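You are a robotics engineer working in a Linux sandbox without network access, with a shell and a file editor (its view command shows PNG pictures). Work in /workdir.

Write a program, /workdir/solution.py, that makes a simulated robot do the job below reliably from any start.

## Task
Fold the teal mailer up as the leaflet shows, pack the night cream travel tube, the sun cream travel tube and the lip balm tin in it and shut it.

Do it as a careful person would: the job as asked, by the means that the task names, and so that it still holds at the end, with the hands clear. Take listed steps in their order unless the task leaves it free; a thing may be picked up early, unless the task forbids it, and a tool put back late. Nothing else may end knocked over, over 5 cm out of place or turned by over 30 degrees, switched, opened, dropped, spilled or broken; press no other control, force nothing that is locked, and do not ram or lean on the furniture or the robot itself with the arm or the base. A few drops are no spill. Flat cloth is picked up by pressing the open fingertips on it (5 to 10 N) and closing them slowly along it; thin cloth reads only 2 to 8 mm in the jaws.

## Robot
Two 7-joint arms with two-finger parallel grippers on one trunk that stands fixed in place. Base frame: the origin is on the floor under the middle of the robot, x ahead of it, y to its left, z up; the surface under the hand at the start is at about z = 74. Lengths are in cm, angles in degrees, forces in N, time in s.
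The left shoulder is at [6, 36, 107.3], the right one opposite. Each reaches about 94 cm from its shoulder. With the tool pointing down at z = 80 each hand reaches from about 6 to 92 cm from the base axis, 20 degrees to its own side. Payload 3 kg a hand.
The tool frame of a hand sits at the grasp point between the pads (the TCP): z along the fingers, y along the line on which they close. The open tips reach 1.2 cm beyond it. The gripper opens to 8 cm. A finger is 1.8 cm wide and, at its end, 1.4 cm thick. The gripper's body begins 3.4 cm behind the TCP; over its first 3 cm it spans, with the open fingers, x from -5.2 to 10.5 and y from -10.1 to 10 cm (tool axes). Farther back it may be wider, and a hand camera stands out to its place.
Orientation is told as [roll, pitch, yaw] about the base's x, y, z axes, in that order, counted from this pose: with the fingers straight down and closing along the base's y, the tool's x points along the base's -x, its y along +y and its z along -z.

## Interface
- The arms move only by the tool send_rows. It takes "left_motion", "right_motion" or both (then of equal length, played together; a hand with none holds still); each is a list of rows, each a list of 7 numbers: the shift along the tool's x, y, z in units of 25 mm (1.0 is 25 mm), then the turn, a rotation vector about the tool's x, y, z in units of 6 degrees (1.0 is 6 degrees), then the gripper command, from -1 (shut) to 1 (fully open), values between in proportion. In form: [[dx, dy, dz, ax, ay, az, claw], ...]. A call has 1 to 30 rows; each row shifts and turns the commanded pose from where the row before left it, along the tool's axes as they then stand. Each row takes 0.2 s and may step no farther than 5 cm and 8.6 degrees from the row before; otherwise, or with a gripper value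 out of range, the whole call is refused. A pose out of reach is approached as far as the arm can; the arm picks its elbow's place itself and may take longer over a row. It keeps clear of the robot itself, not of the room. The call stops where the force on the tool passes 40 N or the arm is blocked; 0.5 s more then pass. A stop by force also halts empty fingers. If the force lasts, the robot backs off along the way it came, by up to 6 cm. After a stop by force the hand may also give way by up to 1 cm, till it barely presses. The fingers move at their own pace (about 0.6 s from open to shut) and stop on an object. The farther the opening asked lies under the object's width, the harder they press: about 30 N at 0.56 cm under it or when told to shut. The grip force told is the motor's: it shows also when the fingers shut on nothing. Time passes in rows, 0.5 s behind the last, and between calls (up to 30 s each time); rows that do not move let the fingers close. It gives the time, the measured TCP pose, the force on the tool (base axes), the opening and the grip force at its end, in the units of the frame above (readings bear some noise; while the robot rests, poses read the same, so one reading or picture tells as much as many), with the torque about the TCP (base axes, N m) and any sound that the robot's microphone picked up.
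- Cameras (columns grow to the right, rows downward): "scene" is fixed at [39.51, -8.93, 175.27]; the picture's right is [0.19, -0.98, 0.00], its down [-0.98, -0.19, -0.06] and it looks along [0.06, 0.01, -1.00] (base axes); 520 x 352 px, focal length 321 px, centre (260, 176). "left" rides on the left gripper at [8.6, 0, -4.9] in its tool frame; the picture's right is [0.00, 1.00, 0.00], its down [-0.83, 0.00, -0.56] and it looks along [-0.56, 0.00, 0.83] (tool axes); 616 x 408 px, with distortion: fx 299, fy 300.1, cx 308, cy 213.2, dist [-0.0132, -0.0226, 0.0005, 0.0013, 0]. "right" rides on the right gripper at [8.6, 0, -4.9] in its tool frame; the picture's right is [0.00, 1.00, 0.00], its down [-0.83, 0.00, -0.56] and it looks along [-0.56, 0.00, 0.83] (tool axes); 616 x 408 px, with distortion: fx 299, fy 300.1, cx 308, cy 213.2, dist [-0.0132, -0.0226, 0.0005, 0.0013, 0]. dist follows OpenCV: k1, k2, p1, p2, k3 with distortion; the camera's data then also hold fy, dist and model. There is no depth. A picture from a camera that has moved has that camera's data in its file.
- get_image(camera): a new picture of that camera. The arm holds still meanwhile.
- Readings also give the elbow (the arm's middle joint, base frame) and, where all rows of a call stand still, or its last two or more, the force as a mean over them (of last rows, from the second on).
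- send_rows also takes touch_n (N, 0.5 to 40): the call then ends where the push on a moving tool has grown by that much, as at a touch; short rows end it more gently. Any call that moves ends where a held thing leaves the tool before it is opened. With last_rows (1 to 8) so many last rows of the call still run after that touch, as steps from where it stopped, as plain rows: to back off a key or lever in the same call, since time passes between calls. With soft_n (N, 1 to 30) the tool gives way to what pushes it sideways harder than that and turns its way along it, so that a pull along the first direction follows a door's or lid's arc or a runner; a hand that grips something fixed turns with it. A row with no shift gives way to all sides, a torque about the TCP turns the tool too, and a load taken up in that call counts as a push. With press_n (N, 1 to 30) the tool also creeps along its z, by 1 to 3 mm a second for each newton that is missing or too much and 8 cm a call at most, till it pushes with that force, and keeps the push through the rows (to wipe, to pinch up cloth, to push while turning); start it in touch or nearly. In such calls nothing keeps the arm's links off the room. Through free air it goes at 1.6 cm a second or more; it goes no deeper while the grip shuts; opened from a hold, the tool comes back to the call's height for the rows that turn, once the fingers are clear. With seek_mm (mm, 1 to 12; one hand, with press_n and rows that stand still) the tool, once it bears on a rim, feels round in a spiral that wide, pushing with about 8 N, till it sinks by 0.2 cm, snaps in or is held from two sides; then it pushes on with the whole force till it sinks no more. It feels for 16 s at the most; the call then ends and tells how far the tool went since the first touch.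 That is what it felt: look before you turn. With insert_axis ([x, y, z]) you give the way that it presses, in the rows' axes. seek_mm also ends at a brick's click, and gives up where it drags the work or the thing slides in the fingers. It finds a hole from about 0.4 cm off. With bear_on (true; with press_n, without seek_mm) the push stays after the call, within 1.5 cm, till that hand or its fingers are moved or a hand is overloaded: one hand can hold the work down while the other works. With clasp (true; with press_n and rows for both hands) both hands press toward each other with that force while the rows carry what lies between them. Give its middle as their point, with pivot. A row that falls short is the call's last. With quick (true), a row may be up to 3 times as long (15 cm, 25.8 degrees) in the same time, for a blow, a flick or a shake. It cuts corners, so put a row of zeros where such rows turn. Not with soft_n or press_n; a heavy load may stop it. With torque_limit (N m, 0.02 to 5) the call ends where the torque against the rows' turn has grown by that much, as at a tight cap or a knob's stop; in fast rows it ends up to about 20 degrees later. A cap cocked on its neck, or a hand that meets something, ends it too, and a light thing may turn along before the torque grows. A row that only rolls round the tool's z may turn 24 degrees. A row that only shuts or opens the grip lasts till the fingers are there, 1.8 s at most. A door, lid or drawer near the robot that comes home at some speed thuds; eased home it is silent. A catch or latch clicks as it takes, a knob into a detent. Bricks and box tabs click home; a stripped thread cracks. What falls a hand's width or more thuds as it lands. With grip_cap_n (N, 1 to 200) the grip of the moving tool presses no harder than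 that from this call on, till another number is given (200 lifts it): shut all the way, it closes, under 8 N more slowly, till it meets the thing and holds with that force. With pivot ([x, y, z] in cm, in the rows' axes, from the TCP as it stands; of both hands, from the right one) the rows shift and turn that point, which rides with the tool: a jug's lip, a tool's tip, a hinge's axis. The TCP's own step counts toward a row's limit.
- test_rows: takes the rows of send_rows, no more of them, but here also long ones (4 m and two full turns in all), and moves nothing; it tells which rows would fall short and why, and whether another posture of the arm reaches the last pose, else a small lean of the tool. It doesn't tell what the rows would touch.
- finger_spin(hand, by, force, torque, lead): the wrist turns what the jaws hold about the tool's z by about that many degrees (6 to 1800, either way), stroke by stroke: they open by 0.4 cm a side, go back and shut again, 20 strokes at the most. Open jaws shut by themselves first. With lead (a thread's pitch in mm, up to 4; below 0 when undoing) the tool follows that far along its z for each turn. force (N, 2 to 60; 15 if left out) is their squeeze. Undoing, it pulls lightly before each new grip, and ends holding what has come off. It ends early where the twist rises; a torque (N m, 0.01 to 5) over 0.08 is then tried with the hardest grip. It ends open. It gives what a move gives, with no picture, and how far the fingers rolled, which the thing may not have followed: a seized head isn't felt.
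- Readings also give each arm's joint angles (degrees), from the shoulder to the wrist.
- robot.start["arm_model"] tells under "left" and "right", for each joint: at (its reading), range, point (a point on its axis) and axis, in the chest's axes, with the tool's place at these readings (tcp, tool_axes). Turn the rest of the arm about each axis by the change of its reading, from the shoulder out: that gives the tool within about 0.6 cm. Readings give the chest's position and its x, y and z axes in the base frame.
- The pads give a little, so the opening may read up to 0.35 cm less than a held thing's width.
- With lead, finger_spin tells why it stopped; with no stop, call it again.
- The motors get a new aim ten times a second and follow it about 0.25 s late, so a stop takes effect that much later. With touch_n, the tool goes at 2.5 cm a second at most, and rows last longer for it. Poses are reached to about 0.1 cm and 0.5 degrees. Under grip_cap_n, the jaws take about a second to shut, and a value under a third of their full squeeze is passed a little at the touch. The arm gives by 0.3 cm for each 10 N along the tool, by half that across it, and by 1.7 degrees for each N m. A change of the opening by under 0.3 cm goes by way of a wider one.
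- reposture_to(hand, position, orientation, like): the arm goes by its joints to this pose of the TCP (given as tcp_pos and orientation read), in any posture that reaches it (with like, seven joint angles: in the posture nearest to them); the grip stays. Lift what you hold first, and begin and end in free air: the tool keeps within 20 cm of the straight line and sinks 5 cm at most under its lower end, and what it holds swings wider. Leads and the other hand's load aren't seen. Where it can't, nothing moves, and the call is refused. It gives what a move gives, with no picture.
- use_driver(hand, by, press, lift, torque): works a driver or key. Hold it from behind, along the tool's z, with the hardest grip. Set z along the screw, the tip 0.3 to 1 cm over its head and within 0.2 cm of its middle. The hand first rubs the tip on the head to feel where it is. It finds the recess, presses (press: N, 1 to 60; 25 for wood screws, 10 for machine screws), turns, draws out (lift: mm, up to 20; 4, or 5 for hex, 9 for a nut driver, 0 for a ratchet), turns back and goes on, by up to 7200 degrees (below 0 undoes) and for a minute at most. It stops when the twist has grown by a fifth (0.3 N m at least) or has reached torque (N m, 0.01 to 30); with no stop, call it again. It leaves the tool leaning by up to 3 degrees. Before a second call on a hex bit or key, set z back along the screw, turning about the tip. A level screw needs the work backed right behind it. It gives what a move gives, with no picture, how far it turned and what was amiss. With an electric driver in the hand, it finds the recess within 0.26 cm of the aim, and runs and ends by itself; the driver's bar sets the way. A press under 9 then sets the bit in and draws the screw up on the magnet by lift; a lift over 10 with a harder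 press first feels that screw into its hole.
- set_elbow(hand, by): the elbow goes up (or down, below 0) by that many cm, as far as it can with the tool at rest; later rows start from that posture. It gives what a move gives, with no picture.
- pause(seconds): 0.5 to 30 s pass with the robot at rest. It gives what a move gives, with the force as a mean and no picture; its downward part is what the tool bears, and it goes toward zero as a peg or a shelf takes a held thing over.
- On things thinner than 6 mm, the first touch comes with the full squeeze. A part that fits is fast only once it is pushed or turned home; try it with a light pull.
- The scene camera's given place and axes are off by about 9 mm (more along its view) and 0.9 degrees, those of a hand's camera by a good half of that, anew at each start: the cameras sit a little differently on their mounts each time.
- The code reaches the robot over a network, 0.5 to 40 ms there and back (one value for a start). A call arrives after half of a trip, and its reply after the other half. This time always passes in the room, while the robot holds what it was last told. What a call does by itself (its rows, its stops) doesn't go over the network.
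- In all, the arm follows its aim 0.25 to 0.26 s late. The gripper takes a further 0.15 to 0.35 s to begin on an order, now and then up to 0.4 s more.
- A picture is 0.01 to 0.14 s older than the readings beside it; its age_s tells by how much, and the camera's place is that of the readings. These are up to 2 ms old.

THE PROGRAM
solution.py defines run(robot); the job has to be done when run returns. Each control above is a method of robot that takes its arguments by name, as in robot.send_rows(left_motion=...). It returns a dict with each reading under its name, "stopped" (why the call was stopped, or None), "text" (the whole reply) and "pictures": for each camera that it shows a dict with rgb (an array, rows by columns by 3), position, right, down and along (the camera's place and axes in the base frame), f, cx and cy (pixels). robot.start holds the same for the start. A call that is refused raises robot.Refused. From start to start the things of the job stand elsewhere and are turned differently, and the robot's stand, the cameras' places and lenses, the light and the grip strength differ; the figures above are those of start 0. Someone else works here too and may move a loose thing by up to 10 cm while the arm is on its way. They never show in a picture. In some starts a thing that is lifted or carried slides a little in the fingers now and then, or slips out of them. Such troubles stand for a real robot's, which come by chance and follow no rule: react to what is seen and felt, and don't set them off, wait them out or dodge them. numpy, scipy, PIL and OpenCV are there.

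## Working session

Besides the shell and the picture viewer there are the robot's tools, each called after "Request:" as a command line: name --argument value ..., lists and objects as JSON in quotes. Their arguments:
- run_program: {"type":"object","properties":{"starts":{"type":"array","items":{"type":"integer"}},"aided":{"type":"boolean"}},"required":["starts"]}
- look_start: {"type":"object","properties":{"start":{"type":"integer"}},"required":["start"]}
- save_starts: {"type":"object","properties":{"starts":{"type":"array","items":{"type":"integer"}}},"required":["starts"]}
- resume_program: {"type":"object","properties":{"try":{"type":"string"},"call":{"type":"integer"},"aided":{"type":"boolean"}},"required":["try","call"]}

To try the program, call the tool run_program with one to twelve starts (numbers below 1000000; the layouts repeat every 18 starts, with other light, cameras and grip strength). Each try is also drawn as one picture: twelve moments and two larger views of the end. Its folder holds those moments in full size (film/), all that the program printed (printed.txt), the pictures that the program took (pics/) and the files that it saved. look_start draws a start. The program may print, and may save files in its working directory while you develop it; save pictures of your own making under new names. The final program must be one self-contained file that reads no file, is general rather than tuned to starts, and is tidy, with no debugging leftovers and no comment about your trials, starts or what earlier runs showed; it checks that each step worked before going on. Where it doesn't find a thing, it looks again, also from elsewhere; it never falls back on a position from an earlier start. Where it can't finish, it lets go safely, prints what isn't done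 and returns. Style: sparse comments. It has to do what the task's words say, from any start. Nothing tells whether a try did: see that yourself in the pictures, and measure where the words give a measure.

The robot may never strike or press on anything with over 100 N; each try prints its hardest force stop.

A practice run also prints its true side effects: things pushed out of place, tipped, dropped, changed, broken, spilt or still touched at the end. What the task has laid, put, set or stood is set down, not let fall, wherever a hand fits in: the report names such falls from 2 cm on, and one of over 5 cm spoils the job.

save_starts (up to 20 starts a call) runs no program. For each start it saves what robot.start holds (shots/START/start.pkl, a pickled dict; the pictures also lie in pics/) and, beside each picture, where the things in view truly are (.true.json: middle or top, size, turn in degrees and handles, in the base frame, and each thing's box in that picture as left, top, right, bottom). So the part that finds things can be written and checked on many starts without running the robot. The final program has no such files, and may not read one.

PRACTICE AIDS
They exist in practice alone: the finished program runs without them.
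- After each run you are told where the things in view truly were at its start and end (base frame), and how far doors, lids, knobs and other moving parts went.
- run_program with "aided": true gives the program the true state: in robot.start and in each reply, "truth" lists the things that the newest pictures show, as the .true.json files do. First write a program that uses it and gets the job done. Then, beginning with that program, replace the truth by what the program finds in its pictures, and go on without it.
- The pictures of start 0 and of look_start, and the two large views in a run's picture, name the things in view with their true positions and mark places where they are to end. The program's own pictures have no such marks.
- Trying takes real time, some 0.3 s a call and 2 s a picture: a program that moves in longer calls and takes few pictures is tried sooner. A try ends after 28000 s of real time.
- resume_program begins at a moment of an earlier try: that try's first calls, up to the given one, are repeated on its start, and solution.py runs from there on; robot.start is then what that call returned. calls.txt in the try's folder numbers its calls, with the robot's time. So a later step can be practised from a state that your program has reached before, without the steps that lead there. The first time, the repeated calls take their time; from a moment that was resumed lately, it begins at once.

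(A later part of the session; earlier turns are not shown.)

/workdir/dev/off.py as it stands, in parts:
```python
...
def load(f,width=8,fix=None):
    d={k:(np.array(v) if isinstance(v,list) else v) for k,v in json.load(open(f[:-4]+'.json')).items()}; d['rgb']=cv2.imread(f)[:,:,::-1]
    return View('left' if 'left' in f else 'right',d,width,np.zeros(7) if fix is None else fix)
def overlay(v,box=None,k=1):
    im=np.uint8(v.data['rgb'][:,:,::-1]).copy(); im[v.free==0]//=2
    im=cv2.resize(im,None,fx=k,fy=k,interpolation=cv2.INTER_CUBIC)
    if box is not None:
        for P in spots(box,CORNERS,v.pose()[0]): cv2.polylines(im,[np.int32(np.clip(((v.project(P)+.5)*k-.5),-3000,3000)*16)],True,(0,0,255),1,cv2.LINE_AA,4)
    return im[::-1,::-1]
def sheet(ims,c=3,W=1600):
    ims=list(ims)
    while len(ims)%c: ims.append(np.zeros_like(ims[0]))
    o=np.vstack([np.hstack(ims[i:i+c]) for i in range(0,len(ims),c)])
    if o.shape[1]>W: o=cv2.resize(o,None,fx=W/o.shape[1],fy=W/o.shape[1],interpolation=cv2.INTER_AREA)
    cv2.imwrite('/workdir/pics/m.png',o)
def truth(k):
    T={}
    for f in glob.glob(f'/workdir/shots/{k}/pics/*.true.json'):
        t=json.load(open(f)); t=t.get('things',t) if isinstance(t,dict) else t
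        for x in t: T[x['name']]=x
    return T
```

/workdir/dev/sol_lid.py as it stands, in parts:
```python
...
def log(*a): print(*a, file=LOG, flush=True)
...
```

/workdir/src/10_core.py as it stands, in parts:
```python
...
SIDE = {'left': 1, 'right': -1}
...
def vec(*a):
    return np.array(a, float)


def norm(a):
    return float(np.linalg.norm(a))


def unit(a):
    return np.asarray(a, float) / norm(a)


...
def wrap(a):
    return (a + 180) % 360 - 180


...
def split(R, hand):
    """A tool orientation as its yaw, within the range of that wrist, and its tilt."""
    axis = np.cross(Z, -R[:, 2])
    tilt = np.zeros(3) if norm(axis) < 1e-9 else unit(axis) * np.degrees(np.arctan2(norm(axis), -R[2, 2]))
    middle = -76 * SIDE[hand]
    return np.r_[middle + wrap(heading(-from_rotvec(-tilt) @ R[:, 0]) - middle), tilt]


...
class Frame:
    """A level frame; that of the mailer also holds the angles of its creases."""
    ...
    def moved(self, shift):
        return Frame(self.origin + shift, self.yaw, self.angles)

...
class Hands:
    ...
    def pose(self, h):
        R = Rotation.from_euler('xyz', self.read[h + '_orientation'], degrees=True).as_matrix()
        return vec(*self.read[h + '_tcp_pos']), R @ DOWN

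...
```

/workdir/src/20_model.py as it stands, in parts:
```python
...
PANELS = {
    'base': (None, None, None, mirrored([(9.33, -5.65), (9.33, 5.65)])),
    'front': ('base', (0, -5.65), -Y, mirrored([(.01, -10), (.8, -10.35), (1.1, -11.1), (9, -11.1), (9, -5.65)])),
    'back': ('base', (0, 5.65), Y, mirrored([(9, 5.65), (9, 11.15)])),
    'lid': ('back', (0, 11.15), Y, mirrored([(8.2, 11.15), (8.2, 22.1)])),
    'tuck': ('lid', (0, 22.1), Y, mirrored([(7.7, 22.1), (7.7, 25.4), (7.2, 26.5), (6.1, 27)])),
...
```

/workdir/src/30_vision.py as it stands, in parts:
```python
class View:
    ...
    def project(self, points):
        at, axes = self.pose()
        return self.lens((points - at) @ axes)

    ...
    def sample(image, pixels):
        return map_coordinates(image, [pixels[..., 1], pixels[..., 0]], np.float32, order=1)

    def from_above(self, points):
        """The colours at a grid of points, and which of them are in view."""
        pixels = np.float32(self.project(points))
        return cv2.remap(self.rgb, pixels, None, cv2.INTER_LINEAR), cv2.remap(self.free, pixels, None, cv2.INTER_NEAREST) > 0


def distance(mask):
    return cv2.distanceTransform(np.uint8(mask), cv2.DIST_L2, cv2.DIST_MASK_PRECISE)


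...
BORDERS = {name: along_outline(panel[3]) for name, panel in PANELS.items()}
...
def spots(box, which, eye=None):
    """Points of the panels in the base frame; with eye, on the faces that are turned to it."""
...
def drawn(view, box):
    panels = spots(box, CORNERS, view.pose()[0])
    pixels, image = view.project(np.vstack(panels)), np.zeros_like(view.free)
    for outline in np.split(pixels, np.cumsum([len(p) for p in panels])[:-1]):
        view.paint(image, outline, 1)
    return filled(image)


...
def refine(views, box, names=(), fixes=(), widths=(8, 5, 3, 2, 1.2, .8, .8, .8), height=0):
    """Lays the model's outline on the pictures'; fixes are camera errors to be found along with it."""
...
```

```bash
cd /workdir && for r in 032 035 036 041 042 043 044; do echo "=== $r"; sed -n '/^def run/,$p' runs/${r}_start1/solution.py; done
```

```text
=== 032
def run(robot):
    H = Hands(robot); look(H)
    carry(H,'sun cream travel tube','right',(52,-42)); carry(H,'lip balm tin','right',(68,-42))
    box=place_blank(H,lambda:true_box(H),Frame([46.7,0,74],-90),EDGE)
    fold_front(H,box); box=look(H)
    turn_by_front(H,'right',box,Frame([54,2,74],135),-135); box=look(H)
=== 035
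def run(robot):
    H = Hands(robot); box=true_box(H)
    turn_by_front(H,'right',box,Frame([57.2,6,74],140),-130); box=look(H)
    fold_back(H,box); box=look(H)
    turn_by_front(H,'right',box,Frame([54,0,74],-90),130); box=look(H); H.call('get_image',camera='left')
=== 036
def run(robot):
    H = Hands(robot); box=true_box(H); H.call('get_image',camera='right')
    for s,h in ((1,'right'),(-1,'left')):
        o=OTHER[h]
        hold_front(H,o,box,-5*s); st(H,'hold',box,[o])
        way=back_ear_way(box,s)
        for i,j in ((0,2),(2,4),(4,6),(6,8),(8,9),(9,11)): H.go(h,*way[i:j],step=1.5); st(H,'back',box,[h])
        way=front_ear_way(box,s)
        for i,j in ((0,2),(2,9),(9,13),(13,16)): H.go(h,*way[i:j],step=1.5); st(H,'front',box,[h])
        H.go(h,(vec(50,26*SIDE[h],98), lean([0,SIDE[h],0],0), 8)); H.call('get_image',camera=h)
        H.go(o,(H.aim[o][0]+.35*Z,H.aim[o][1],0)); release_front(H,o,box); st(H,'released',box,[o]); box=look(H,h)
=== 041
def run(robot):
    H = Hands(robot); box=true_box(H); H.call('get_image',camera='scene')
    s,h,o=1,'right','left'
    H.go(h,*raise_way(box,s,(75,60,45,38)),across(box,s,21,-1.5,12,20,0,1.4))
    H.away({o:.35*Z}); release_front(H,o,box); box=look(H)
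    pinch_front(H,h,box,0,depth=2.6); H.press(h,10,6); st(H,'hold',box,[h])
    f=-s
    H.go(o,(vec(48,30,98),DOWN,8),brace_pose(box,f,17,2.5,12),brace_pose(box,f,14,2.5,6),brace_pose(box,f,8.2,2.5,6)); st(H,'near',box); log(H.read['left_joint angles'])
    for y,z in ((1,5.9),(-.6,5.8),(-2.0,5.6)):
        H.go(o,brace_pose(box,f,8.2,y,z),step=1); st(H,'push',box)
    H.press(o,14,8); st(H,'braced',box); H.call('get_image',camera=o)
    H.away({h:.35*Z}); H.stay(h,3,4); H.away({h:10*Z}); st(H,'let go',box); H.call('get_image',camera=h)
    H.go(h,across(box,s,19,-1.5,17,20,0,1.4),*raise_way(box,s,(32,45,60,75,90))); st(H,'raise',box)
    for p in roll_way(box,s):
        if not H.go(h,p,step=1): return
        st(H,'roll',box)
    for w in (3.2,2.4,1.6,0):
        H.go(h,across(box,s,9.55+.5*(w==0),-1.5,2.4,0,None,-max(w,2)/2 if w==0 else -w/2)); H.stay(h,3,w); st(H,'close',box)
    H.call('get_image',camera=o)
=== 042
def run(robot):
    H = Hands(robot); box=Frame([53.85,.1,74],-90); H.grip['right']=0; H.call('get_image',camera='scene')
    s,h,o=1,'right','left'
    f=-s
    H.go(o,(vec(48,30,98),DOWN,6.8),brace_pose(box,f,6.6,12,4,17),brace_pose(box,f,6.6,6.4,4,14),brace_pose(box,f,6.6,6.4,4)); st(H,'near',box)
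    H.press(o,6,8); st(H,'touch',box); H.call('get_image',camera=o)
    for y,r in ((5.8,4),(5,4),(4.2,2),(3.4,0)):
        z=box.local(H.point(o,vec(-.9,3.4*f,1.23)))[2]
        H.go(o,brace_pose(box,f,y,z,r),step=.15,press_n=6,insert_axis=[*map(float,-H.aim[o][1][2])]); st(H,'drag %.2f'%z,box)
    H.press(o,16,8); st(H,'braced',box); H.call('get_image',camera=o)
    H.away({h:.35*Z}); H.stay(h,3,4); H.away({h:10*Z}); st(H,'let go',box); H.call('get_image',camera=h)
    H.go(h,across(box,s,22,-2.5,15,20,0,1.4),across(box,s,22,-2.5,5,30,0,1.4),*raise_way(box,s,(26,)));st(H,'raise',box)
    for a in ((45,60),(75,90)):
        H.go(h,*raise_way(box,s,a),step=1.5); st(H,'raise',box)
    for p in roll_way(box,s):
        if not H.go(h,p,step=1): return
        st(H,'roll',box)
    for w in (3.2,2.4,1.6,0):
        H.go(h,across(box,s,9.55+.5*(w==0),-1.5,2.4,0,None,-max(w,2)/2 if w==0 else -w/2)); H.stay(h,3,w); st(H,'close',box)
    H.call('get_image',camera=o)
=== 043
def run(robot):
    H = Hands(robot); box=Frame([53.6,0,74],-91); H.call('get_image',camera='left')
    s,h,o=1,'right','left'
    H.aim[o]=H.pose(o)
    H.go(h,across(box,s,9.8,-1.5,1.9,0,4,-2),step=.5); st(H,'low',box)
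    H.go(h,across(box,s,9.2,-1.5,1.7,0,4,-1),step=.5); st(H,'shift',box)
    H.go(h,across(box,s,9.0,-1.5,1.7,0,0,0),step=.5); H.stay(h,4,0); st(H,'close',box)
    H.call('get_image',camera=o)
    H.stay(h,3,2.2); st(H,'open',box)
    H.press(h,10); st(H,'pressed',box)
    H.stay(h,4,0); st(H,'close',box)
    H.stay(h,3,4); H.away({h:8*Z}); st(H,'off',box); H.call('get_image',camera=o)
    H.away({o:1.5*Z}); H.away({o:box.R@vec(-8,0,6)}); st(H,'off',box); look(H)
=== 044
def run(robot):
    H = Hands(robot); box=look(H)
    hold_front(H,'right',box,5); st(H,'hold',box)
    lift_side(H,'left',box,-1); st(H,'raised',box)
    roll_side(H,'left',box,-1)
    H.away({'right':.35*Z}); H.stay('right',3,4); H.away({'right':10*Z}); box=look(H,'scene')
    pack(H,'lip balm tin','right',box,0,-2.6); box=look(H,'scene')
    pack(H,'sun cream travel tube','right',box,3.8,.3); box=look(H,'scene')
    pack(H,'night cream travel tube','left',box,-3.8,.3); box=look(H,'scene')
```

```bash
cd /workdir && sed -n '/^def pack/,/^def run/p' runs/044_start1/solution.py; ls runs/050_start0/pics; cat runs/050_start0/pics/001*.json | head -c 900; echo; python3 -c "
exec(open('dev/off.py').read())
print(json.dumps(truth(0))[:3500])"; dev/m r=050_start0 0:10 1800
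```

```text
def pack(H,name,h,box,x,y):
    t = things(H)[name]; p = vec(*t['centre'][:2], 75.8)
    log(t)
    yaw = wrap(2*(t['yaw']+90+45*SIDE[h]))/2-45*SIDE[h] if 'tube' in name else 0
    R = rot(Z, yaw) @ DOWN
    H.go(h, (p+[0,0,14], R, 7), (p, R, 7)); H.stay(h, 5, 0); w=H.width(h)
    R2=lean(-Y,3)
    H.go(h, (p+[0,0,12], R, 0), box.put((x,y-1,11),R2,0), box.put((x,y,7),R2,0)); H.go(h,box.put((x,y,1.4),R2,0),step=1); st(H,'in',box,[h])
    H.stay(h,3,w+.9); H.go(h,box.put((x,y-1,12),R2)); H.call('get_image',camera=h)
def run(robot):
000_left.json
000_left.png
000_right.json
000_right.png
000_scene.json
000_scene.png
002_left.json
002_left.png
003_right.json
003_right.png
006_left.json
006_left.png
007_right.json
007_right.png
009_left.json
009_left.png
010_right.json
010_right.png
013_left.json
013_left.png
014_right.json
014_right.png
016_left.json
016_left.png
017_right.json
017_right.png

{"teal mailer": {"name": "teal mailer", "centre": [52.9, 2.0, 74.1], "size": [18.6, 11.3, 0.3], "yaw": -128.0, "tilt": 0, "foot_top_z": [74.0, 74.3], "box": [91, -29, 308, 110]}, "night cream travel tube": {"name": "night cream travel tube", "centre": [56.4, 23.9, 74.8], "size": [3.8, 2.5, 10.0], "yaw": -63.0, "tilt": 98, "foot_top_z": [72.9, 76.7], "box": [387, -9, 438, 96]}, "teal mailer inside": {"name": "teal mailer inside", "top": [53.2, 1.7, 74.3], "size": [14.2, 8.6], "yaw": -128.0}, "sun cream travel tube": {"name": "sun cream travel tube", "centre": [41.7, -33.9, 74.8], "size": [3.8, 2.5, 10.0], "yaw": -112.0, "tilt": 98, "foot_top_z": [72.9, 76.7]}, "lip balm tin": {"name": "lip balm tin", "centre": [53.5, -37.7, 74.9], "size": [4.4, 4.4, 1.8], "yaw": 155.0, "tilt": 0, "foot_top_z": [74.0, 75.8]}, "teal mailer right lid wing": {"name": "teal mailer right lid wing",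 "centre": [59.7, -16.4, 74.1], "handles": [[59.5, -18.6, 74.1]], "moves": "turns", "axis": [-0.78, 0.62, 0.0], "pivot": [60.7, -14.7, 74.1], "now": 0.0, "shut_open": [90.0, 0.0], "box": [29, 46, 88, 124]}, "teal mailer tuck flap": {"name": "teal mailer tuck flap", "centre": [72.1, -13.3, 74.1], "handles": [[73.4, -14.3, 74.1]], "moves": "turns", "axis": [-0.62, -0.78, 0.0], "pivot": [70.2, -11.8, 74.1], "now": -0.0, "shut_open": [90.0, 0.0], "box": [60, 128, 177, 211]}, "teal mailer right back ear": {"name": "teal mailer right back ear", "centre": [52.3, -12.2, 74.1], "handles": [[50.7, -13.5, 74.1]], "moves": "turns", "axis": [-0.78, 0.62, 0.0], "pivot": [54.0, -10.3, 74.1], "now": 0.0, "shut_open": [90.0, 0.0], "box": [38, -21, 101, 48]}, "teal mailer left wall top": {"name": "teal mailer left wall top", "centre": [62.3, 13.9, 74.1], "moves": "turns", "axis": [0.78, -0.62, 0.0], "pivot": [62.1, 13.6, 74.1], "now": 0.0, "shut_open": [90.0, 0.0], "box": [287, 61, 349, 138]}, "teal mailer left outer wall": {"name": "teal mailer left outer wall", "centre": [60.4, 11.4, 74.1], "moves": "turns", "axis": [0.78, -0.62, 0.0], "pivot": [58.7, 9.3, 74.1], "now": -0.0, "shut_open": [90.0, 0.0], "box": [249, 22, 347, 137]}, "teal mailer left inner wall": {"name": "teal mailer left inner wall", "centre": [64.2, 16.2, 74.1], "handles": [[65.4, 17.8, 74.1]], "moves": "turns", "axis": [0.78, -0.62, 0.0], "pivot": [62.5, 14.1, 74.1], "now": 0.0, "shut_open": [90.0, 0.0], "box": [292, 66, 380, 160]}, "teal mailer left front ear": {"name": "teal mailer left front ear", "centre": [53.5, 16.1, 74.1], "handles": [[55.1, 17.4, 74.1]], "moves": "turns", "axis": [0.78, -0.62, 0.0], "pivot": [51.8, 14.3, 74.1], "now": -0.0, "shut_open": [90.0, 0.0], "box": [307, -29, 366, 50]}, "teal mailer lid":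 {"name": "teal mailer lid", "centre": [65.9, -8.4, 74.1], "moves": "turns", "axis": [-0.62, -0.78, 0.0], "pivot": [61.6, -5.0, 74.1], "now": -0.0, "shut_open": [90.0, 0.0], "box": [61, 46, 219, 196]}, "teal mailer left back ear": {"name": "teal mailer left back ear", "centre": [66.5, 5.8, 74.1], "handles": [[67.4, 7.6, 74.1]], "moves": "turns", "axis": [0.78, -0.62, 0.0], "pivot": [65.1, 3.7, 74.1], "now": 0.0, "shut_open": [90.0, 0.0], "box": [225, 109, 278, 156]}, "teal mailer front wall": {"name": "teal mailer front wall", "centre": [46.3, 7.2, 74.1], "moves": "turns", "axis": [0.62, 0.78, 0.0], "pivot": [48.5, 5.5, 74.1], "now": 0.0, "shut_open": [90.0, 0.0], "box": [252, -29, 339, 20]}, "teal mailer right inner wall": {"name": "teal mailer right inner wall", "centre": [41.6, -12.3, 74.1], "hancat: 'runs/050_start0/pics/001*.json': No such file or directory
```

View /workdir/pics/m.png

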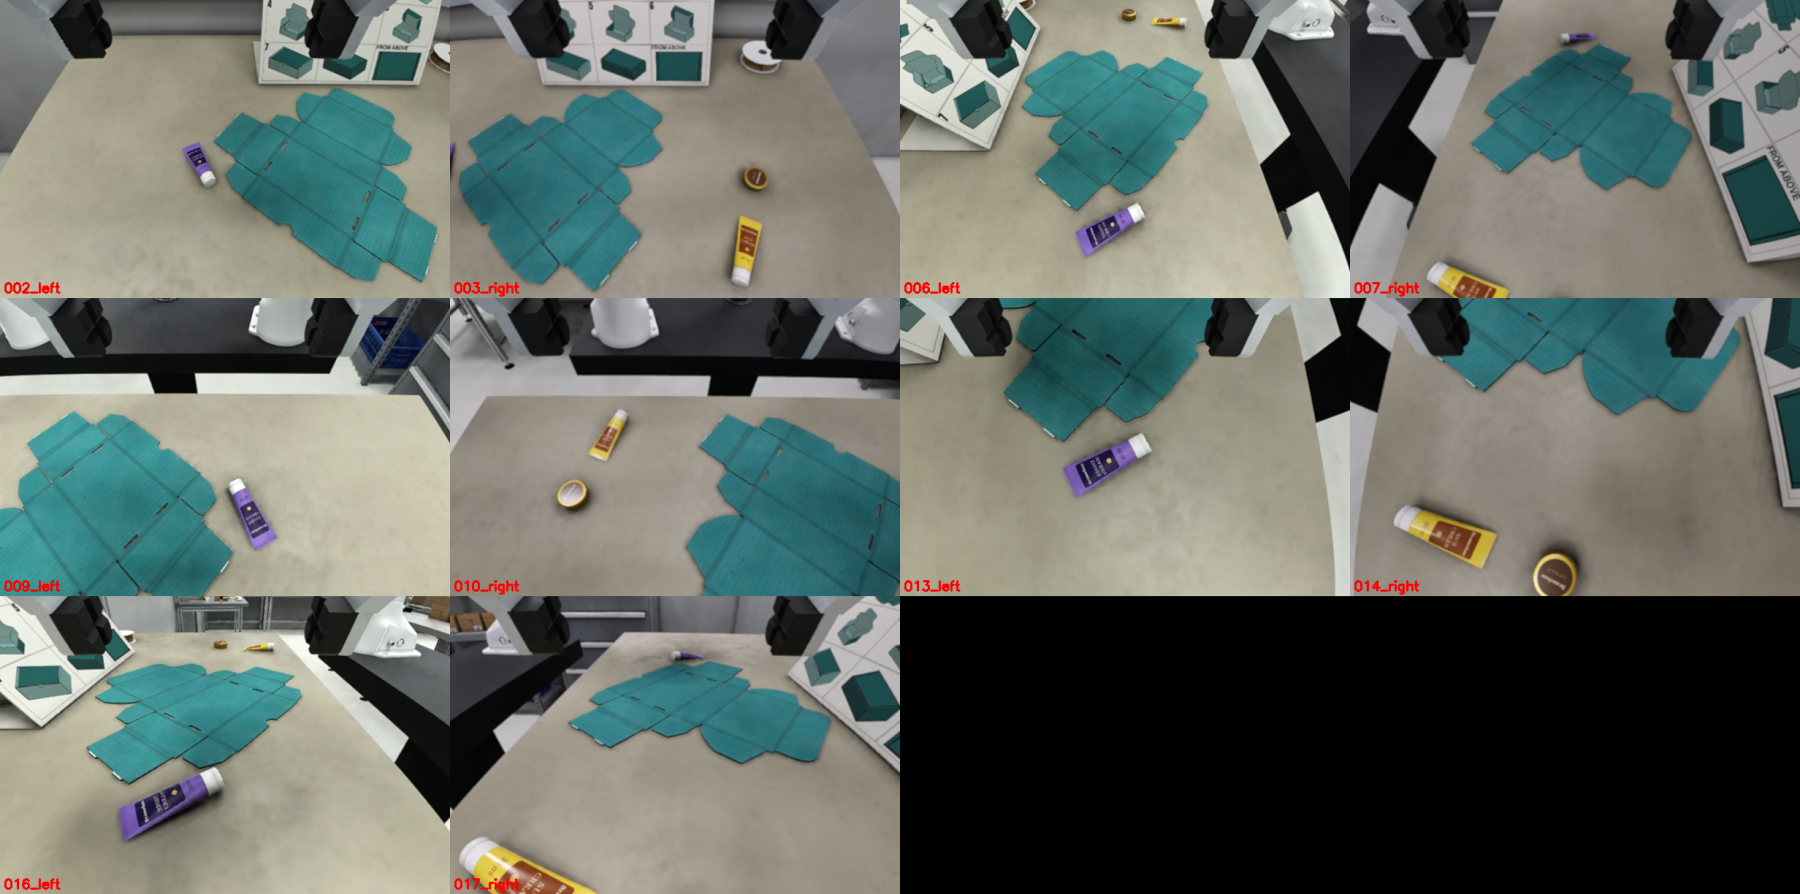

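```bash
cd /workdir && cat > dev/cal1.py <<'EOF'
exec(open('/workdir/dev/off.py').read())
KS=[0,2,3,4,5,6,7,8,10,12,15,17]
def views(k,fx):
    fs=sorted(glob.glob(f'/workdir/runs/050_start{k}/pics/0*_[lr]*.png'))
    return [load(f,8,fx['left' if 'left' in f else 'right']) for f in fs]
def tbox(k):
    m=truth(k)['teal mailer']; return Frame([*m['centre'][:2],74],m['yaw'])
if __name__=='__main__':
  out={}
  for k in KS:
    tb=tbox(k); line=f'{k:2d}'
    for sel,hgt in (((0,1,2,3,4,5),1),((1,2,3),1),((1,2,3),0),((1,2),1),((1,2,3,4),1)):
        fx={h:np.zeros(7) for h in SIDE}; V=views(k,fx); U=[V[2*i+j] for i in sel for j in (0,1)]
        t=time.time(); b=refine(U,tb.moved([.5,-.5,0]),fixes=list(fx.values()),widths=(12,8,5,3,2,1.2,.8,.8,.8),height=hgt)
        line+=f' | {b.origin-tb.origin} {wrap(b.yaw-tb.yaw):.1f} f{b.fit:.2f}'
        if len(sel)==6: out[k]=fx; l2=f"   {fx['left']} {fx['right']} {time.time()-t:.1f}s"
    print(line); print(l2)
  pickle.dump(out,open('/workdir/dev/fix.pkl','wb'))
EOF
python3 dev/cal1.py
```

```text
 0 | [-0.03  0.08  0.1 ] -0.3 f0.95 | [-0.06  0.08  1.41] -0.3 f0.97 | [-0.06  0.08  0.  ] -0.2 f0.97 | [-0.04  0.1   1.28] -0.3 f0.97 | [-0.05  0.08  0.55] -0.2 f0.95
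   [ 0.54  0.34 -0.16 -0.77  0.34  1.28 -0.15] [-0.09 -0.27 -0.35 -0.32  0.49  1.27 -0.13] 2.1s
 2 | [ 0.05 -0.04  0.1 ] -0.3 f0.94 | [ 0.01 -0.04  1.  ] -0.2 f0.95 | [ 0.02 -0.03  0.  ] -0.2 f0.94 | [ 0.04 -0.01  0.78] -0.2 f0.97 | [ 0.03 -0.03  0.21] -0.2 f0.95
   [ 0.63  0.24 -0.32 -0.33  1.07 -0.34 -0.25] [ 0.64 -0.04 -0.08 -0.29  0.68  0.13 -0.24] 1.9s
 3 | [0.08 0.06 0.06] -0.3 f0.97 | [0.04 0.04 0.8 ] -0.3 f0.98 | [0.05 0.06 0.  ] -0.2 f0.97 | [0.07 0.06 0.89] -0.3 f0.98 | [0.06 0.05 0.26] -0.3 f0.97
   [ 0.2   0.62  0.24 -0.31  0.1   1.19 -0.14] [ 0.91 -0.26 -0.07  0.4   0.27 -0.16 -0.33] 2.2s
 4 | [-0.04  0.11  0.06] 0.1 f0.96 | [-0.09  0.11  0.87] 0.0 f0.97 | [-0.07  0.11  0.  ] 0.1 f0.97 | [-0.06  0.15  0.81] 0.1 f0.97 | [-0.05  0.12  0.12] 0.1 f0.96
   [ 1.06 -0.61 -0.12  0.17  0.81  0.07 -0.35] [ 0.23 -0.04 -0.01 -0.23  0.19 -0.2  -0.15] 2.1s
 5 | [-0.11  0.1   0.05] 0.5 f0.94 | [-0.15  0.11  1.04] 0.5 f0.96 | [-0.13  0.12  0.  ] 0.6 f0.96 | [-0.08  0.14  0.93] 0.6 f0.97 | [-0.13  0.12  0.36] 0.5 f0.95
   [ 0.24 -0.09 -0.17 -0.01  0.23  0.28  0.05] [ 0.73 -0.24 -0.43 -0.08  0.29 -0.08 -0.02] 1.9s
 6 | [ 0.1  -0.05  0.09] 0.4 f0.94 | [ 0.09 -0.05  0.64] 0.4 f0.95 | [ 0.08 -0.05  0.  ] 0.4 f0.95 | [ 0.09 -0.03  0.62] 0.4 f0.95 | [ 0.09 -0.05  0.22] 0.4 f0.94
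   [ 0.31 -0.22  0.13  0.13  0.32 -0.   -0.37] [ 0.34 -0.15  0.38 -0.08  0.72 -0.27 -0.24] 2.0s
 7 | [-0.14  0.1   0.03] -0.1 f0.95 | [-0.16  0.09  0.77] -0.2 f0.96 | [-0.15  0.1   0.  ] -0.1 f0.95 | [-0.15  0.1   0.78] -0.1 f0.96 | [-0.15  0.1   0.27] -0.1 f0.94
   [ 0.52  0.46  0.8   0.14  0.34 -0.88 -0.34] [ 0.33 -0.07 -0.23  0.62  0.14  1.21  0.03] 2.0s
 8 | [-0.15  0.1   0.03] 0.0 f0.96 | [-0.18  0.09  0.86] 0.0 f0.97 | [-0.19  0.1   0.  ] 0.0 f0.97 | [-0.14  0.1   0.78] 0.0 f0.97 | [-0.17  0.09  0.21] 0.0 f0.96
   [ 0.3   0.56 -0.52  0.02  0.48 -0.39 -0.31] [ 0.47  0.53 -0.23 -0.24  0.29  0.72 -0.21] 1.9s
10 | [-0.06  0.12  0.12] 0.2 f0.94 | [-0.11  0.1   1.36] 0.2 f0.96 | [-0.1   0.12  0.  ] 0.2 f0.96 | [-0.07  0.15  1.26] 0.3 f0.98 | [-0.09  0.11  0.24] 0.2 f0.95
   [-0.46  0.05 -0.33  0.01  0.64  0.52 -0.35] [ 0.49 -0.22 -0.18 -0.47  0.23 -0.24 -0.26] 2.0s
12 | [ 0.01 -0.13 -0.01] -0.2 f0.96 | [-0.03 -0.15  0.7 ] -0.2 f0.96 | [-0.02 -0.14  0.  ] -0.2 f0.97 | [ 0.03 -0.13  0.69] -0.2 f0.98 | [-0.01 -0.13  0.4 ] -0.2 f0.95
   [ 0.93  0.41 -0.31  0.26  0.54  0.76 -0.12] [ 0.96  0.2  -0.57 -0.01  0.73  0.27 -0.18] 2.5s
15 | [ 0.03 -0.04 -0.04] 0.6 f0.94 | [ 0.02 -0.05  0.81] 0.5 f0.94 | [ 0.01 -0.04  0.  ] 0.5 f0.95 | [ 0.03 -0.05  0.76] 0.5 f0.97 | [ 0.02 -0.05  0.11] 0.5 f0.93
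   [-0.04 -0.17 -0.07  0.2   0.22 -0.04 -0.27] [ 0.46  0.67 -0.15  0.06  0.28  0.79 -0.11] 2.6s
17 | [0.1  0.12 0.1 ] -0.4 f0.95 | [0.05 0.1  1.05] -0.4 f0.97 | [0.05 0.11 0.  ] -0.4 f0.96 | [0.1  0.12 0.8 ] -0.4 f0.98 | [0.07 0.12 0.38] -0.4 f0.96
   [-0.09  0.52 -0.44 -0.1   0.42  0.43 -0.22] [ 0.59  0.27  0.02  0.06  0.27 -0.07 -0.11] 2.7s
```

```bash
cd /workdir && cat > /tmp/a.py <<'EOF'
exec(open('/workdir/dev/cal1.py').read().split("if __name__")[0])
F=pickle.load(open('dev/fix.pkl','rb'))
k=0; fx=F[k]; V=views(k,fx); b=refine(V,tbox(k),fixes=list(fx.values()),widths=(2,1.2,.8))
v=V[8]; im=overlay(v,b,3)[0:700,300:1500]
v=V[6]; im2=overlay(v,b,3)[400:1100,0:1200]
sheet([im,im2],1)
# mean residual per outline segment
acc={}
for k in KS:
    fx=F[k]; V=views(k,fx); b=refine(V,tbox(k),fixes=list(fx.values()),widths=(2,1.2,.8))
    for v in V[2:]:
        eye=v.pose()[0]; P=spots(b,BORDERS,eye); D=distance(drawn(v,b))
        for (name,B),p in zip(BORDERS.items(),P):
            uv=v.project(p); u=(v.sample(D,uv)<1.7)&(v.sample(v.free,uv)>.99); r=v.sample(v.gap,uv)
            C=np.array(PANELS[name][3],float); 
            for i in np.where(u&(abs(r)<5))[0]:
                q=B[i]; E=[(abs(np.cross(np.r_[unit(c1-c0),0],np.r_[q-c0,0])[2])+ (0 if 0<=(q-c0)@(c1-c0)<=(c1-c0)@(c1-c0) else 9),j) for j,(c0,c1) in enumerate(zip(C,np.roll(C,-1,0)))]
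                j=min(E)[1]; d=unit(C[(j+1)%len(C)]-C[j]); n=vec(d[1],-d[0],0)
                if cv2.pointPolygonTest(np.float32(C),tuple(map(float,q+.05*n[:2])),False)>0: n=-n
                nw=b.R@n; px=v.project(np.array([p[i],p[i]+.1*nw,p[i]+.1*(b.R@np.r_[d,0])])); t=unit(px[2]-px[0]); s=abs((px[1]-px[0])@[t[1],-t[0]])/.1
                facing=nw@unit(eye-p[i])
                acc.setdefault((name if isinstance(name,str) else name[0],tuple(np.abs(C[j])),tuple(np.abs(C[(j+1)%len(C)]))),[]).append((-r[i]/s,facing))
for key,a in acc.items():
    a=np.array(a)
    if len(a)>150: print(key[0],np.array(key[1]),np.array(key[2]),len(a),'far %.2f near %.2f'%(np.median(a[a[:,1]<-.15,0]),np.median(a[a[:,1]>.15,0])))
EOF
python3 /tmp/a.py
```

```text
front [ 0.01 10.  ] [ 0.8  10.35] 177 far 0.03 near 0.04
front [ 0.8  10.35] [ 1.1 11.1] 177 far -0.00 near 0.04
front [ 1.1 11.1] [ 9.  11.1] 1253 far 0.01 near 0.02
front [ 9.  11.1] [ 1.1 11.1] 1230 far 0.01 near 0.01
front [ 1.1 11.1] [ 0.8  10.35] 176 far -0.00 near -0.02
front [ 0.8  10.35] [ 0.01 10.  ] 168 far 0.01 near 0.02
tuck [ 7.7 22.1] [ 7.7 25.4] 490 far 0.06 near 0.06
tuck [ 7.7 25.4] [ 7.2 26.5] 253 far -0.11 near -0.10
tuck [ 7.2 26.5] [ 6.1 27. ] 248 far -0.12 near -0.12
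tuck [ 6.1 27. ] [ 6.1 27. ] 1700 far -0.02 near -0.01
tuck [ 7.7 25.4] [ 7.7 22.1] 489 far 0.04 near 0.02
front ear [14.2  5.9] [14.2   9.25] 968 far 0.02 near 0.02
front ear [14.2   9.25] [12.  10.9] 842 far -0.13 near -0.10
front ear [12.  10.9] [ 9.  10.9] 1005 far -0.11 near -0.08
back ear [14.2  5.9] [14.2   9.25] 1043 far 0.02 near 0.01
back ear [14.2   9.25] [12.  10.9] 902 far -0.07 near -0.03
back ear [12.  10.9] [ 9.  10.9] 1043 far -0.03 near 0.01
outer [14.82  5.8 ] [14.82  5.8 ] 199 far 0.06 near 0.11
outer [14.82  5.8 ] [9.33 5.8 ] 166 far -0.02 near 0.06
top [14.82  5.4 ] [15.5  5.4] 271 far -0.04 near 0.02
top [15.5  5.4] [14.82  5.4 ] 296 far 0.01 near 0.09
inner [15.5  5.3] [20.8   5.05] 1419 far 0.02 near 0.06
inner [20.8   5.05] [20.8   5.05] 2609 far 0.04 near -0.01
inner [20.8   5.05] [15.5  5.3] 1483 far 0.07 near 0.12
wing [ 8.2  11.45] [10.2  12.45] 490 far 0.23 near 0.24
wing [10.2  12.45] [11.6  13.95] 736 far 0.10 near 0.11
wing [11.6  13.95] [12.7  15.85] 708 far 0.03 near 0.01
wing [12.7  15.85] [12.7  19.75] 1202 far 0.10 near 0.07
wing [12.7  19.75] [ 8.2  21.45] 1552 far 0.07 near 0.09
tuck [ 6.1 27. ] [ 7.2 26.5] 234 far -0.13 near -0.13
tuck [ 7.2 26.5] [ 7.7 25.4] 241 far -0.10 near -0.11
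```

View /workdir/pics/m.png

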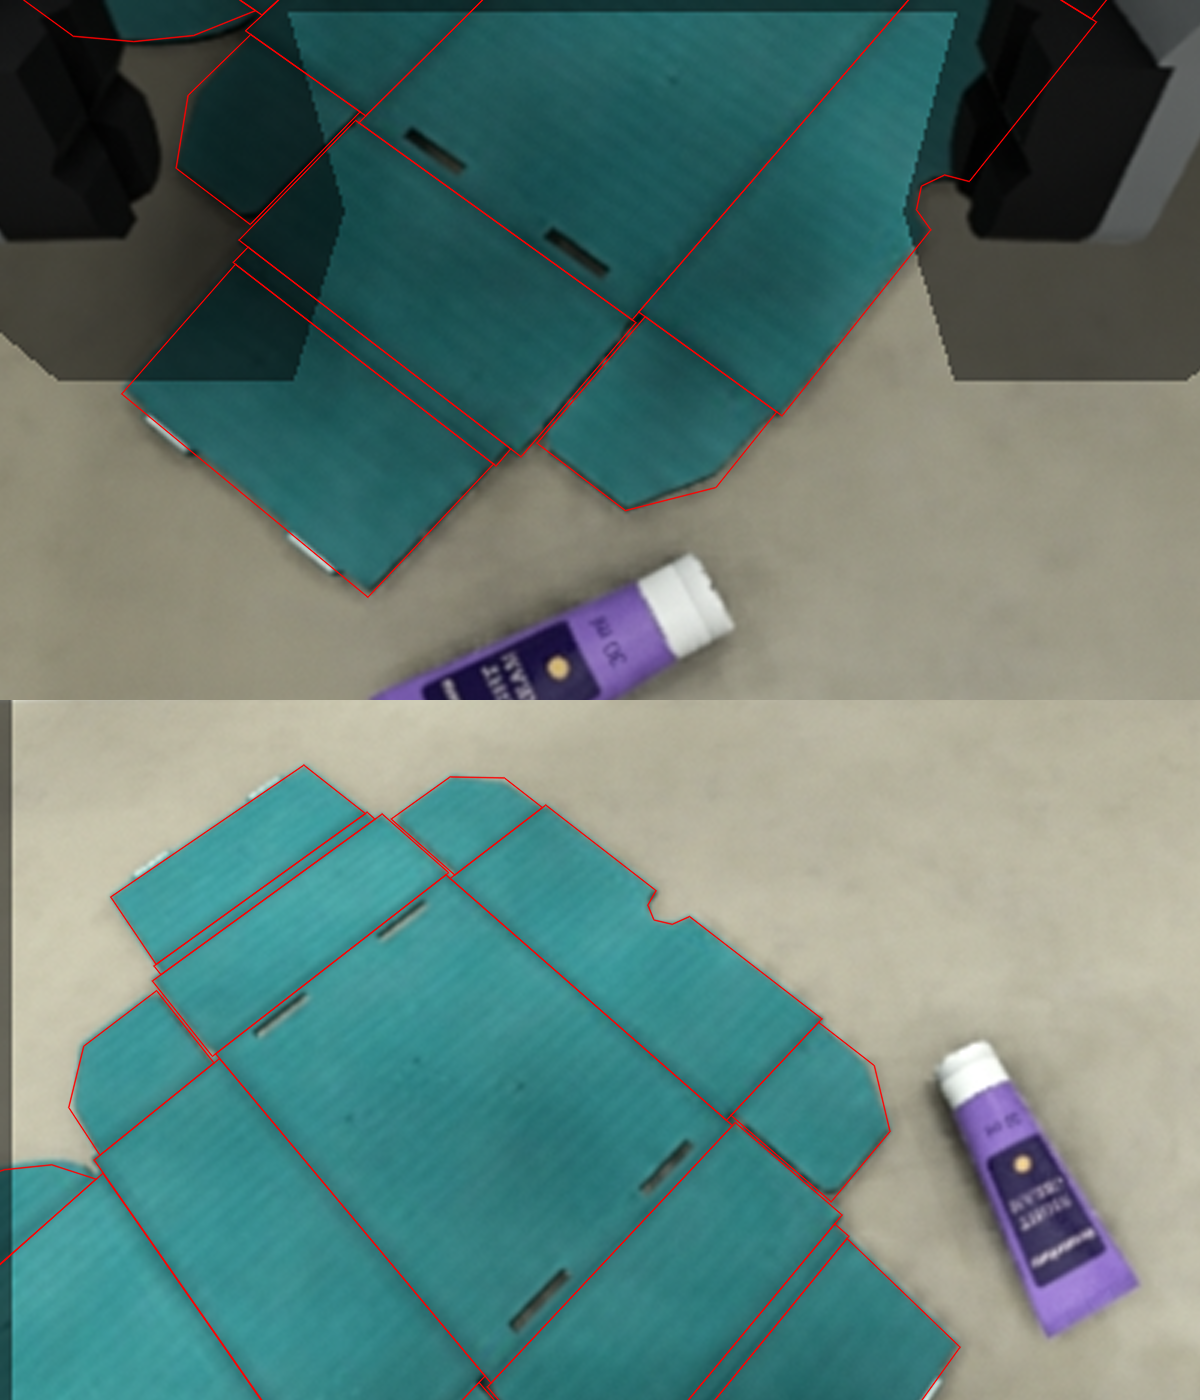

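```bash
cd /workdir && cat > /tmp/a.py <<'EOF'
exec(open('/workdir/dev/cal1.py').read().split("if __name__")[0])
for k in KS:
    T=truth(k); s=open(f'runs/050_start{k}/log.txt').read().strip().split('\n')[-1]; E=eval(s)
    print(k,[(n[:5],np.round(np.subtract(E[n]['centre'],T[n]['centre']),1)) for n in ('teal mailer','night cream travel tube','sun cream travel tube','lip balm tin') if n in E and n in T and norm(np.subtract(E[n]['centre'],T[n]['centre']))>.15], [n for n in E if not n.startswith('teal')])
for k in range(18):
    T=truth(k); print(k,[(n[:5],T[n]['centre'][:2],T[n]['yaw']) for n in T if not n.startswith('teal mailer ')])
EOF
python3 /tmp/a.py; ls runs/050_start0; cat runs/050_start0/printed.txt | head -20
```

```text
0 [] ['night cream travel tube', 'sun cream travel tube', 'lip balm tin']
2 [] ['night cream travel tube', 'sun cream travel tube', 'lip balm tin']
3 [] ['night cream travel tube', 'sun cream travel tube', 'lip balm tin']
4 [] ['night cream travel tube', 'sun cream travel tube', 'lip balm tin']
5 [] ['night cream travel tube', 'sun cream travel tube', 'lip balm tin']
6 [] ['night cream travel tube', 'sun cream travel tube', 'lip balm tin']
7 [] ['night cream travel tube', 'sun cream travel tube', 'lip balm tin']
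8 [] ['night cream travel tube', 'sun cream travel tube', 'lip balm tin']
10 [] ['night cream travel tube', 'sun cream travel tube', 'lip balm tin']
12 [] ['night cream travel tube', 'sun cream travel tube', 'lip balm tin']
15 [] ['night cream travel tube', 'sun cream travel tube', 'lip balm tin']
17 [] ['night cream travel tube', 'sun cream travel tube', 'lip balm tin']
0 [('teal ', [52.9, 2.0], -128.0), ('night', [56.4, 23.9], -63.0), ('sun c', [41.7, -33.9], -112.0), ('lip b', [53.5, -37.7], 155.0)]
1 [('teal ', [56.3, -0.6], -65.0), ('night', [54.1, 43.3], -71.0), ('sun c', [52.2, -22.8], -128.0), ('lip b', [74.7, -15.5], -20.0)]
2 [('teal ', [56.7, -0.3], -131.0), ('night', [56.6, 28.2], -70.0), ('sun c', [51.0, -27.1], -108.0), ('lip b', [76.7, -36.7], 120.0)]
3 [('teal ', [56.0, -6.2], -8.0), ('night', [53.3, 35.4], -70.0), ('sun c', [50.7, -24.9], -126.0), ('lip b', [45.1, -36.6], 125.0)]
4 [('teal ', [62.6, 11.5], -155.0), ('night', [62.4, 37.7], -51.0), ('sun c', [48.6, -18.4], -77.0), ('lip b', [60.3, -28.6], -171.0)]
5 [('teal ', [70.4, 3.2], 89.0), ('night', [55.3, 28.0], -99.0), ('sun c', [64.5, -24.9], -94.0), ('lip b', [58.6, -17.8], 167.0)]
6 [('teal ', [52.6, 17.1], 157.0), ('night', [47.0, 39.4], -109.0), ('sun c', [51.7, -14.6], -123.0), ('lip b', [40.2, -14.0], -132.0)]
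7 [('teal ', [57.3, 7.3], 102.0), ('night', [56.6, 35.1], -114.0), ('sun c', [56.6, -19.4], -101.0), ('lip b', [44.3, -14.9], 7.0)]
8 [('teal ', [62.6, 17.6], 166.0), ('night', [54.5, 35.0], -84.0), ('sun c', [53.5, -25.0], -98.0), ('lip b', [71.3, -32.4], -177.0)]
9 [('teal ', [53.3, 2.2], -68.0), ('night', [66.6, 26.1], -108.0), ('sun c', [61.2, -31.1], -68.0), ('lip b', [64.9, -21.7], -180.0)]
10 [('teal ', [52.9, -13.6], -13.0), ('night', [59.5, 15.6], -112.0), ('sun c', [48.1, -29.6], -81.0), ('lip b', [63.2, -42.8], 177.0)]
11 [('teal ', [59.4, -3.1], 35.0), ('night', [66.4, 30.7], -110.0), ('sun c', [52.1, -34.6], -108.0), ('lip b', [76.5, -19.4], -125.0)]
12 [('teal ', [55.5, -6.1], -40.0), ('night', [56.7, 30.5], -50.0), ('sun c', [59.4, -28.4], -99.0), ('lip b', [58.0, -37.9], -2.0)]
13 [('teal ', [62.6, 5.1], -13.0), ('night', [51.4, 37.2], -84.0), ('sun c', [50.7, -17.5], -82.0), ('lip b', [67.4, -21.0], -5.0)]
14 [('teal ', [61.5, -6.7], 47.0), ('night', [70.6, 33.6], -106.0), ('sun c', [70.1, -22.7], -88.0), ('lip b', [62.2, -37.3], -138.0)]
15 [('teal ', [57.1, -15.5], 0.0), ('night', [54.8, 29.0], -119.0), ('sun c', [58.4, -36.7], -87.0), ('lip b', [77.8, -37.0], -126.0)]
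16 [('teal ', [55.7, 9.1], 140.0), ('night', [52.9, 38.4], -88.0), ('sun c', [45.4, -22.9], -73.0), ('lip b', [48.3, -36.2], 135.0)]
17 [('teal ', [67.4, 6.3], 70.0), ('night', [52.3, 33.8], -76.0), ('sun c', [48.8, -27.1], -89.0), ('lip b', [60.2, -28.1], -25.0)]
calls.txt
film
film.png
log.txt
pics
printed.txt
solution.py
```

```bash
cd /workdir && cat > /tmp/b.py <<'EOF'
exec(open('/workdir/dev/cal1.py').read().split("if __name__")[0])
F=pickle.load(open('dev/fix.pkl','rb'))
ims=[]
xs=np.arange(105,25,-.25); ys=np.arange(70,-70,-.25); G=np.stack([*np.meshgrid(xs,ys,indexing='ij'),np.full((len(xs),len(ys)),74.)],-1)
for k in KS:
    V=views(k,F[k]); acc=[]
    for v in V[2:8]:
        c,ok=v.from_above(G); at,ax=v.pose(); ok&=((G-at)@ax[:,2]>5); c=c/np.median(c[ok],0)*150; c[~ok]=np.nan; acc.append(c)
    im=np.uint8(np.clip(np.nan_to_num(np.nanmedian(acc,0)),0,255))[:,:,::-1].copy(); cv2.putText(im,str(k),(5,20),0,.7,(0,0,255),2); ims.append(im)
sheet(ims,3,1700)
EOF
python3 /tmp/b.py 2>&1 | grep -v Warn
```

```text
  im=np.uint8(np.clip(np.nan_to_num(np.nanmedian(acc,0)),0,255))[:,:,::-1].copy(); cv2.putText(im,str(k),(5,20),0,.7,(0,0,255),2); ims.append(im)
```

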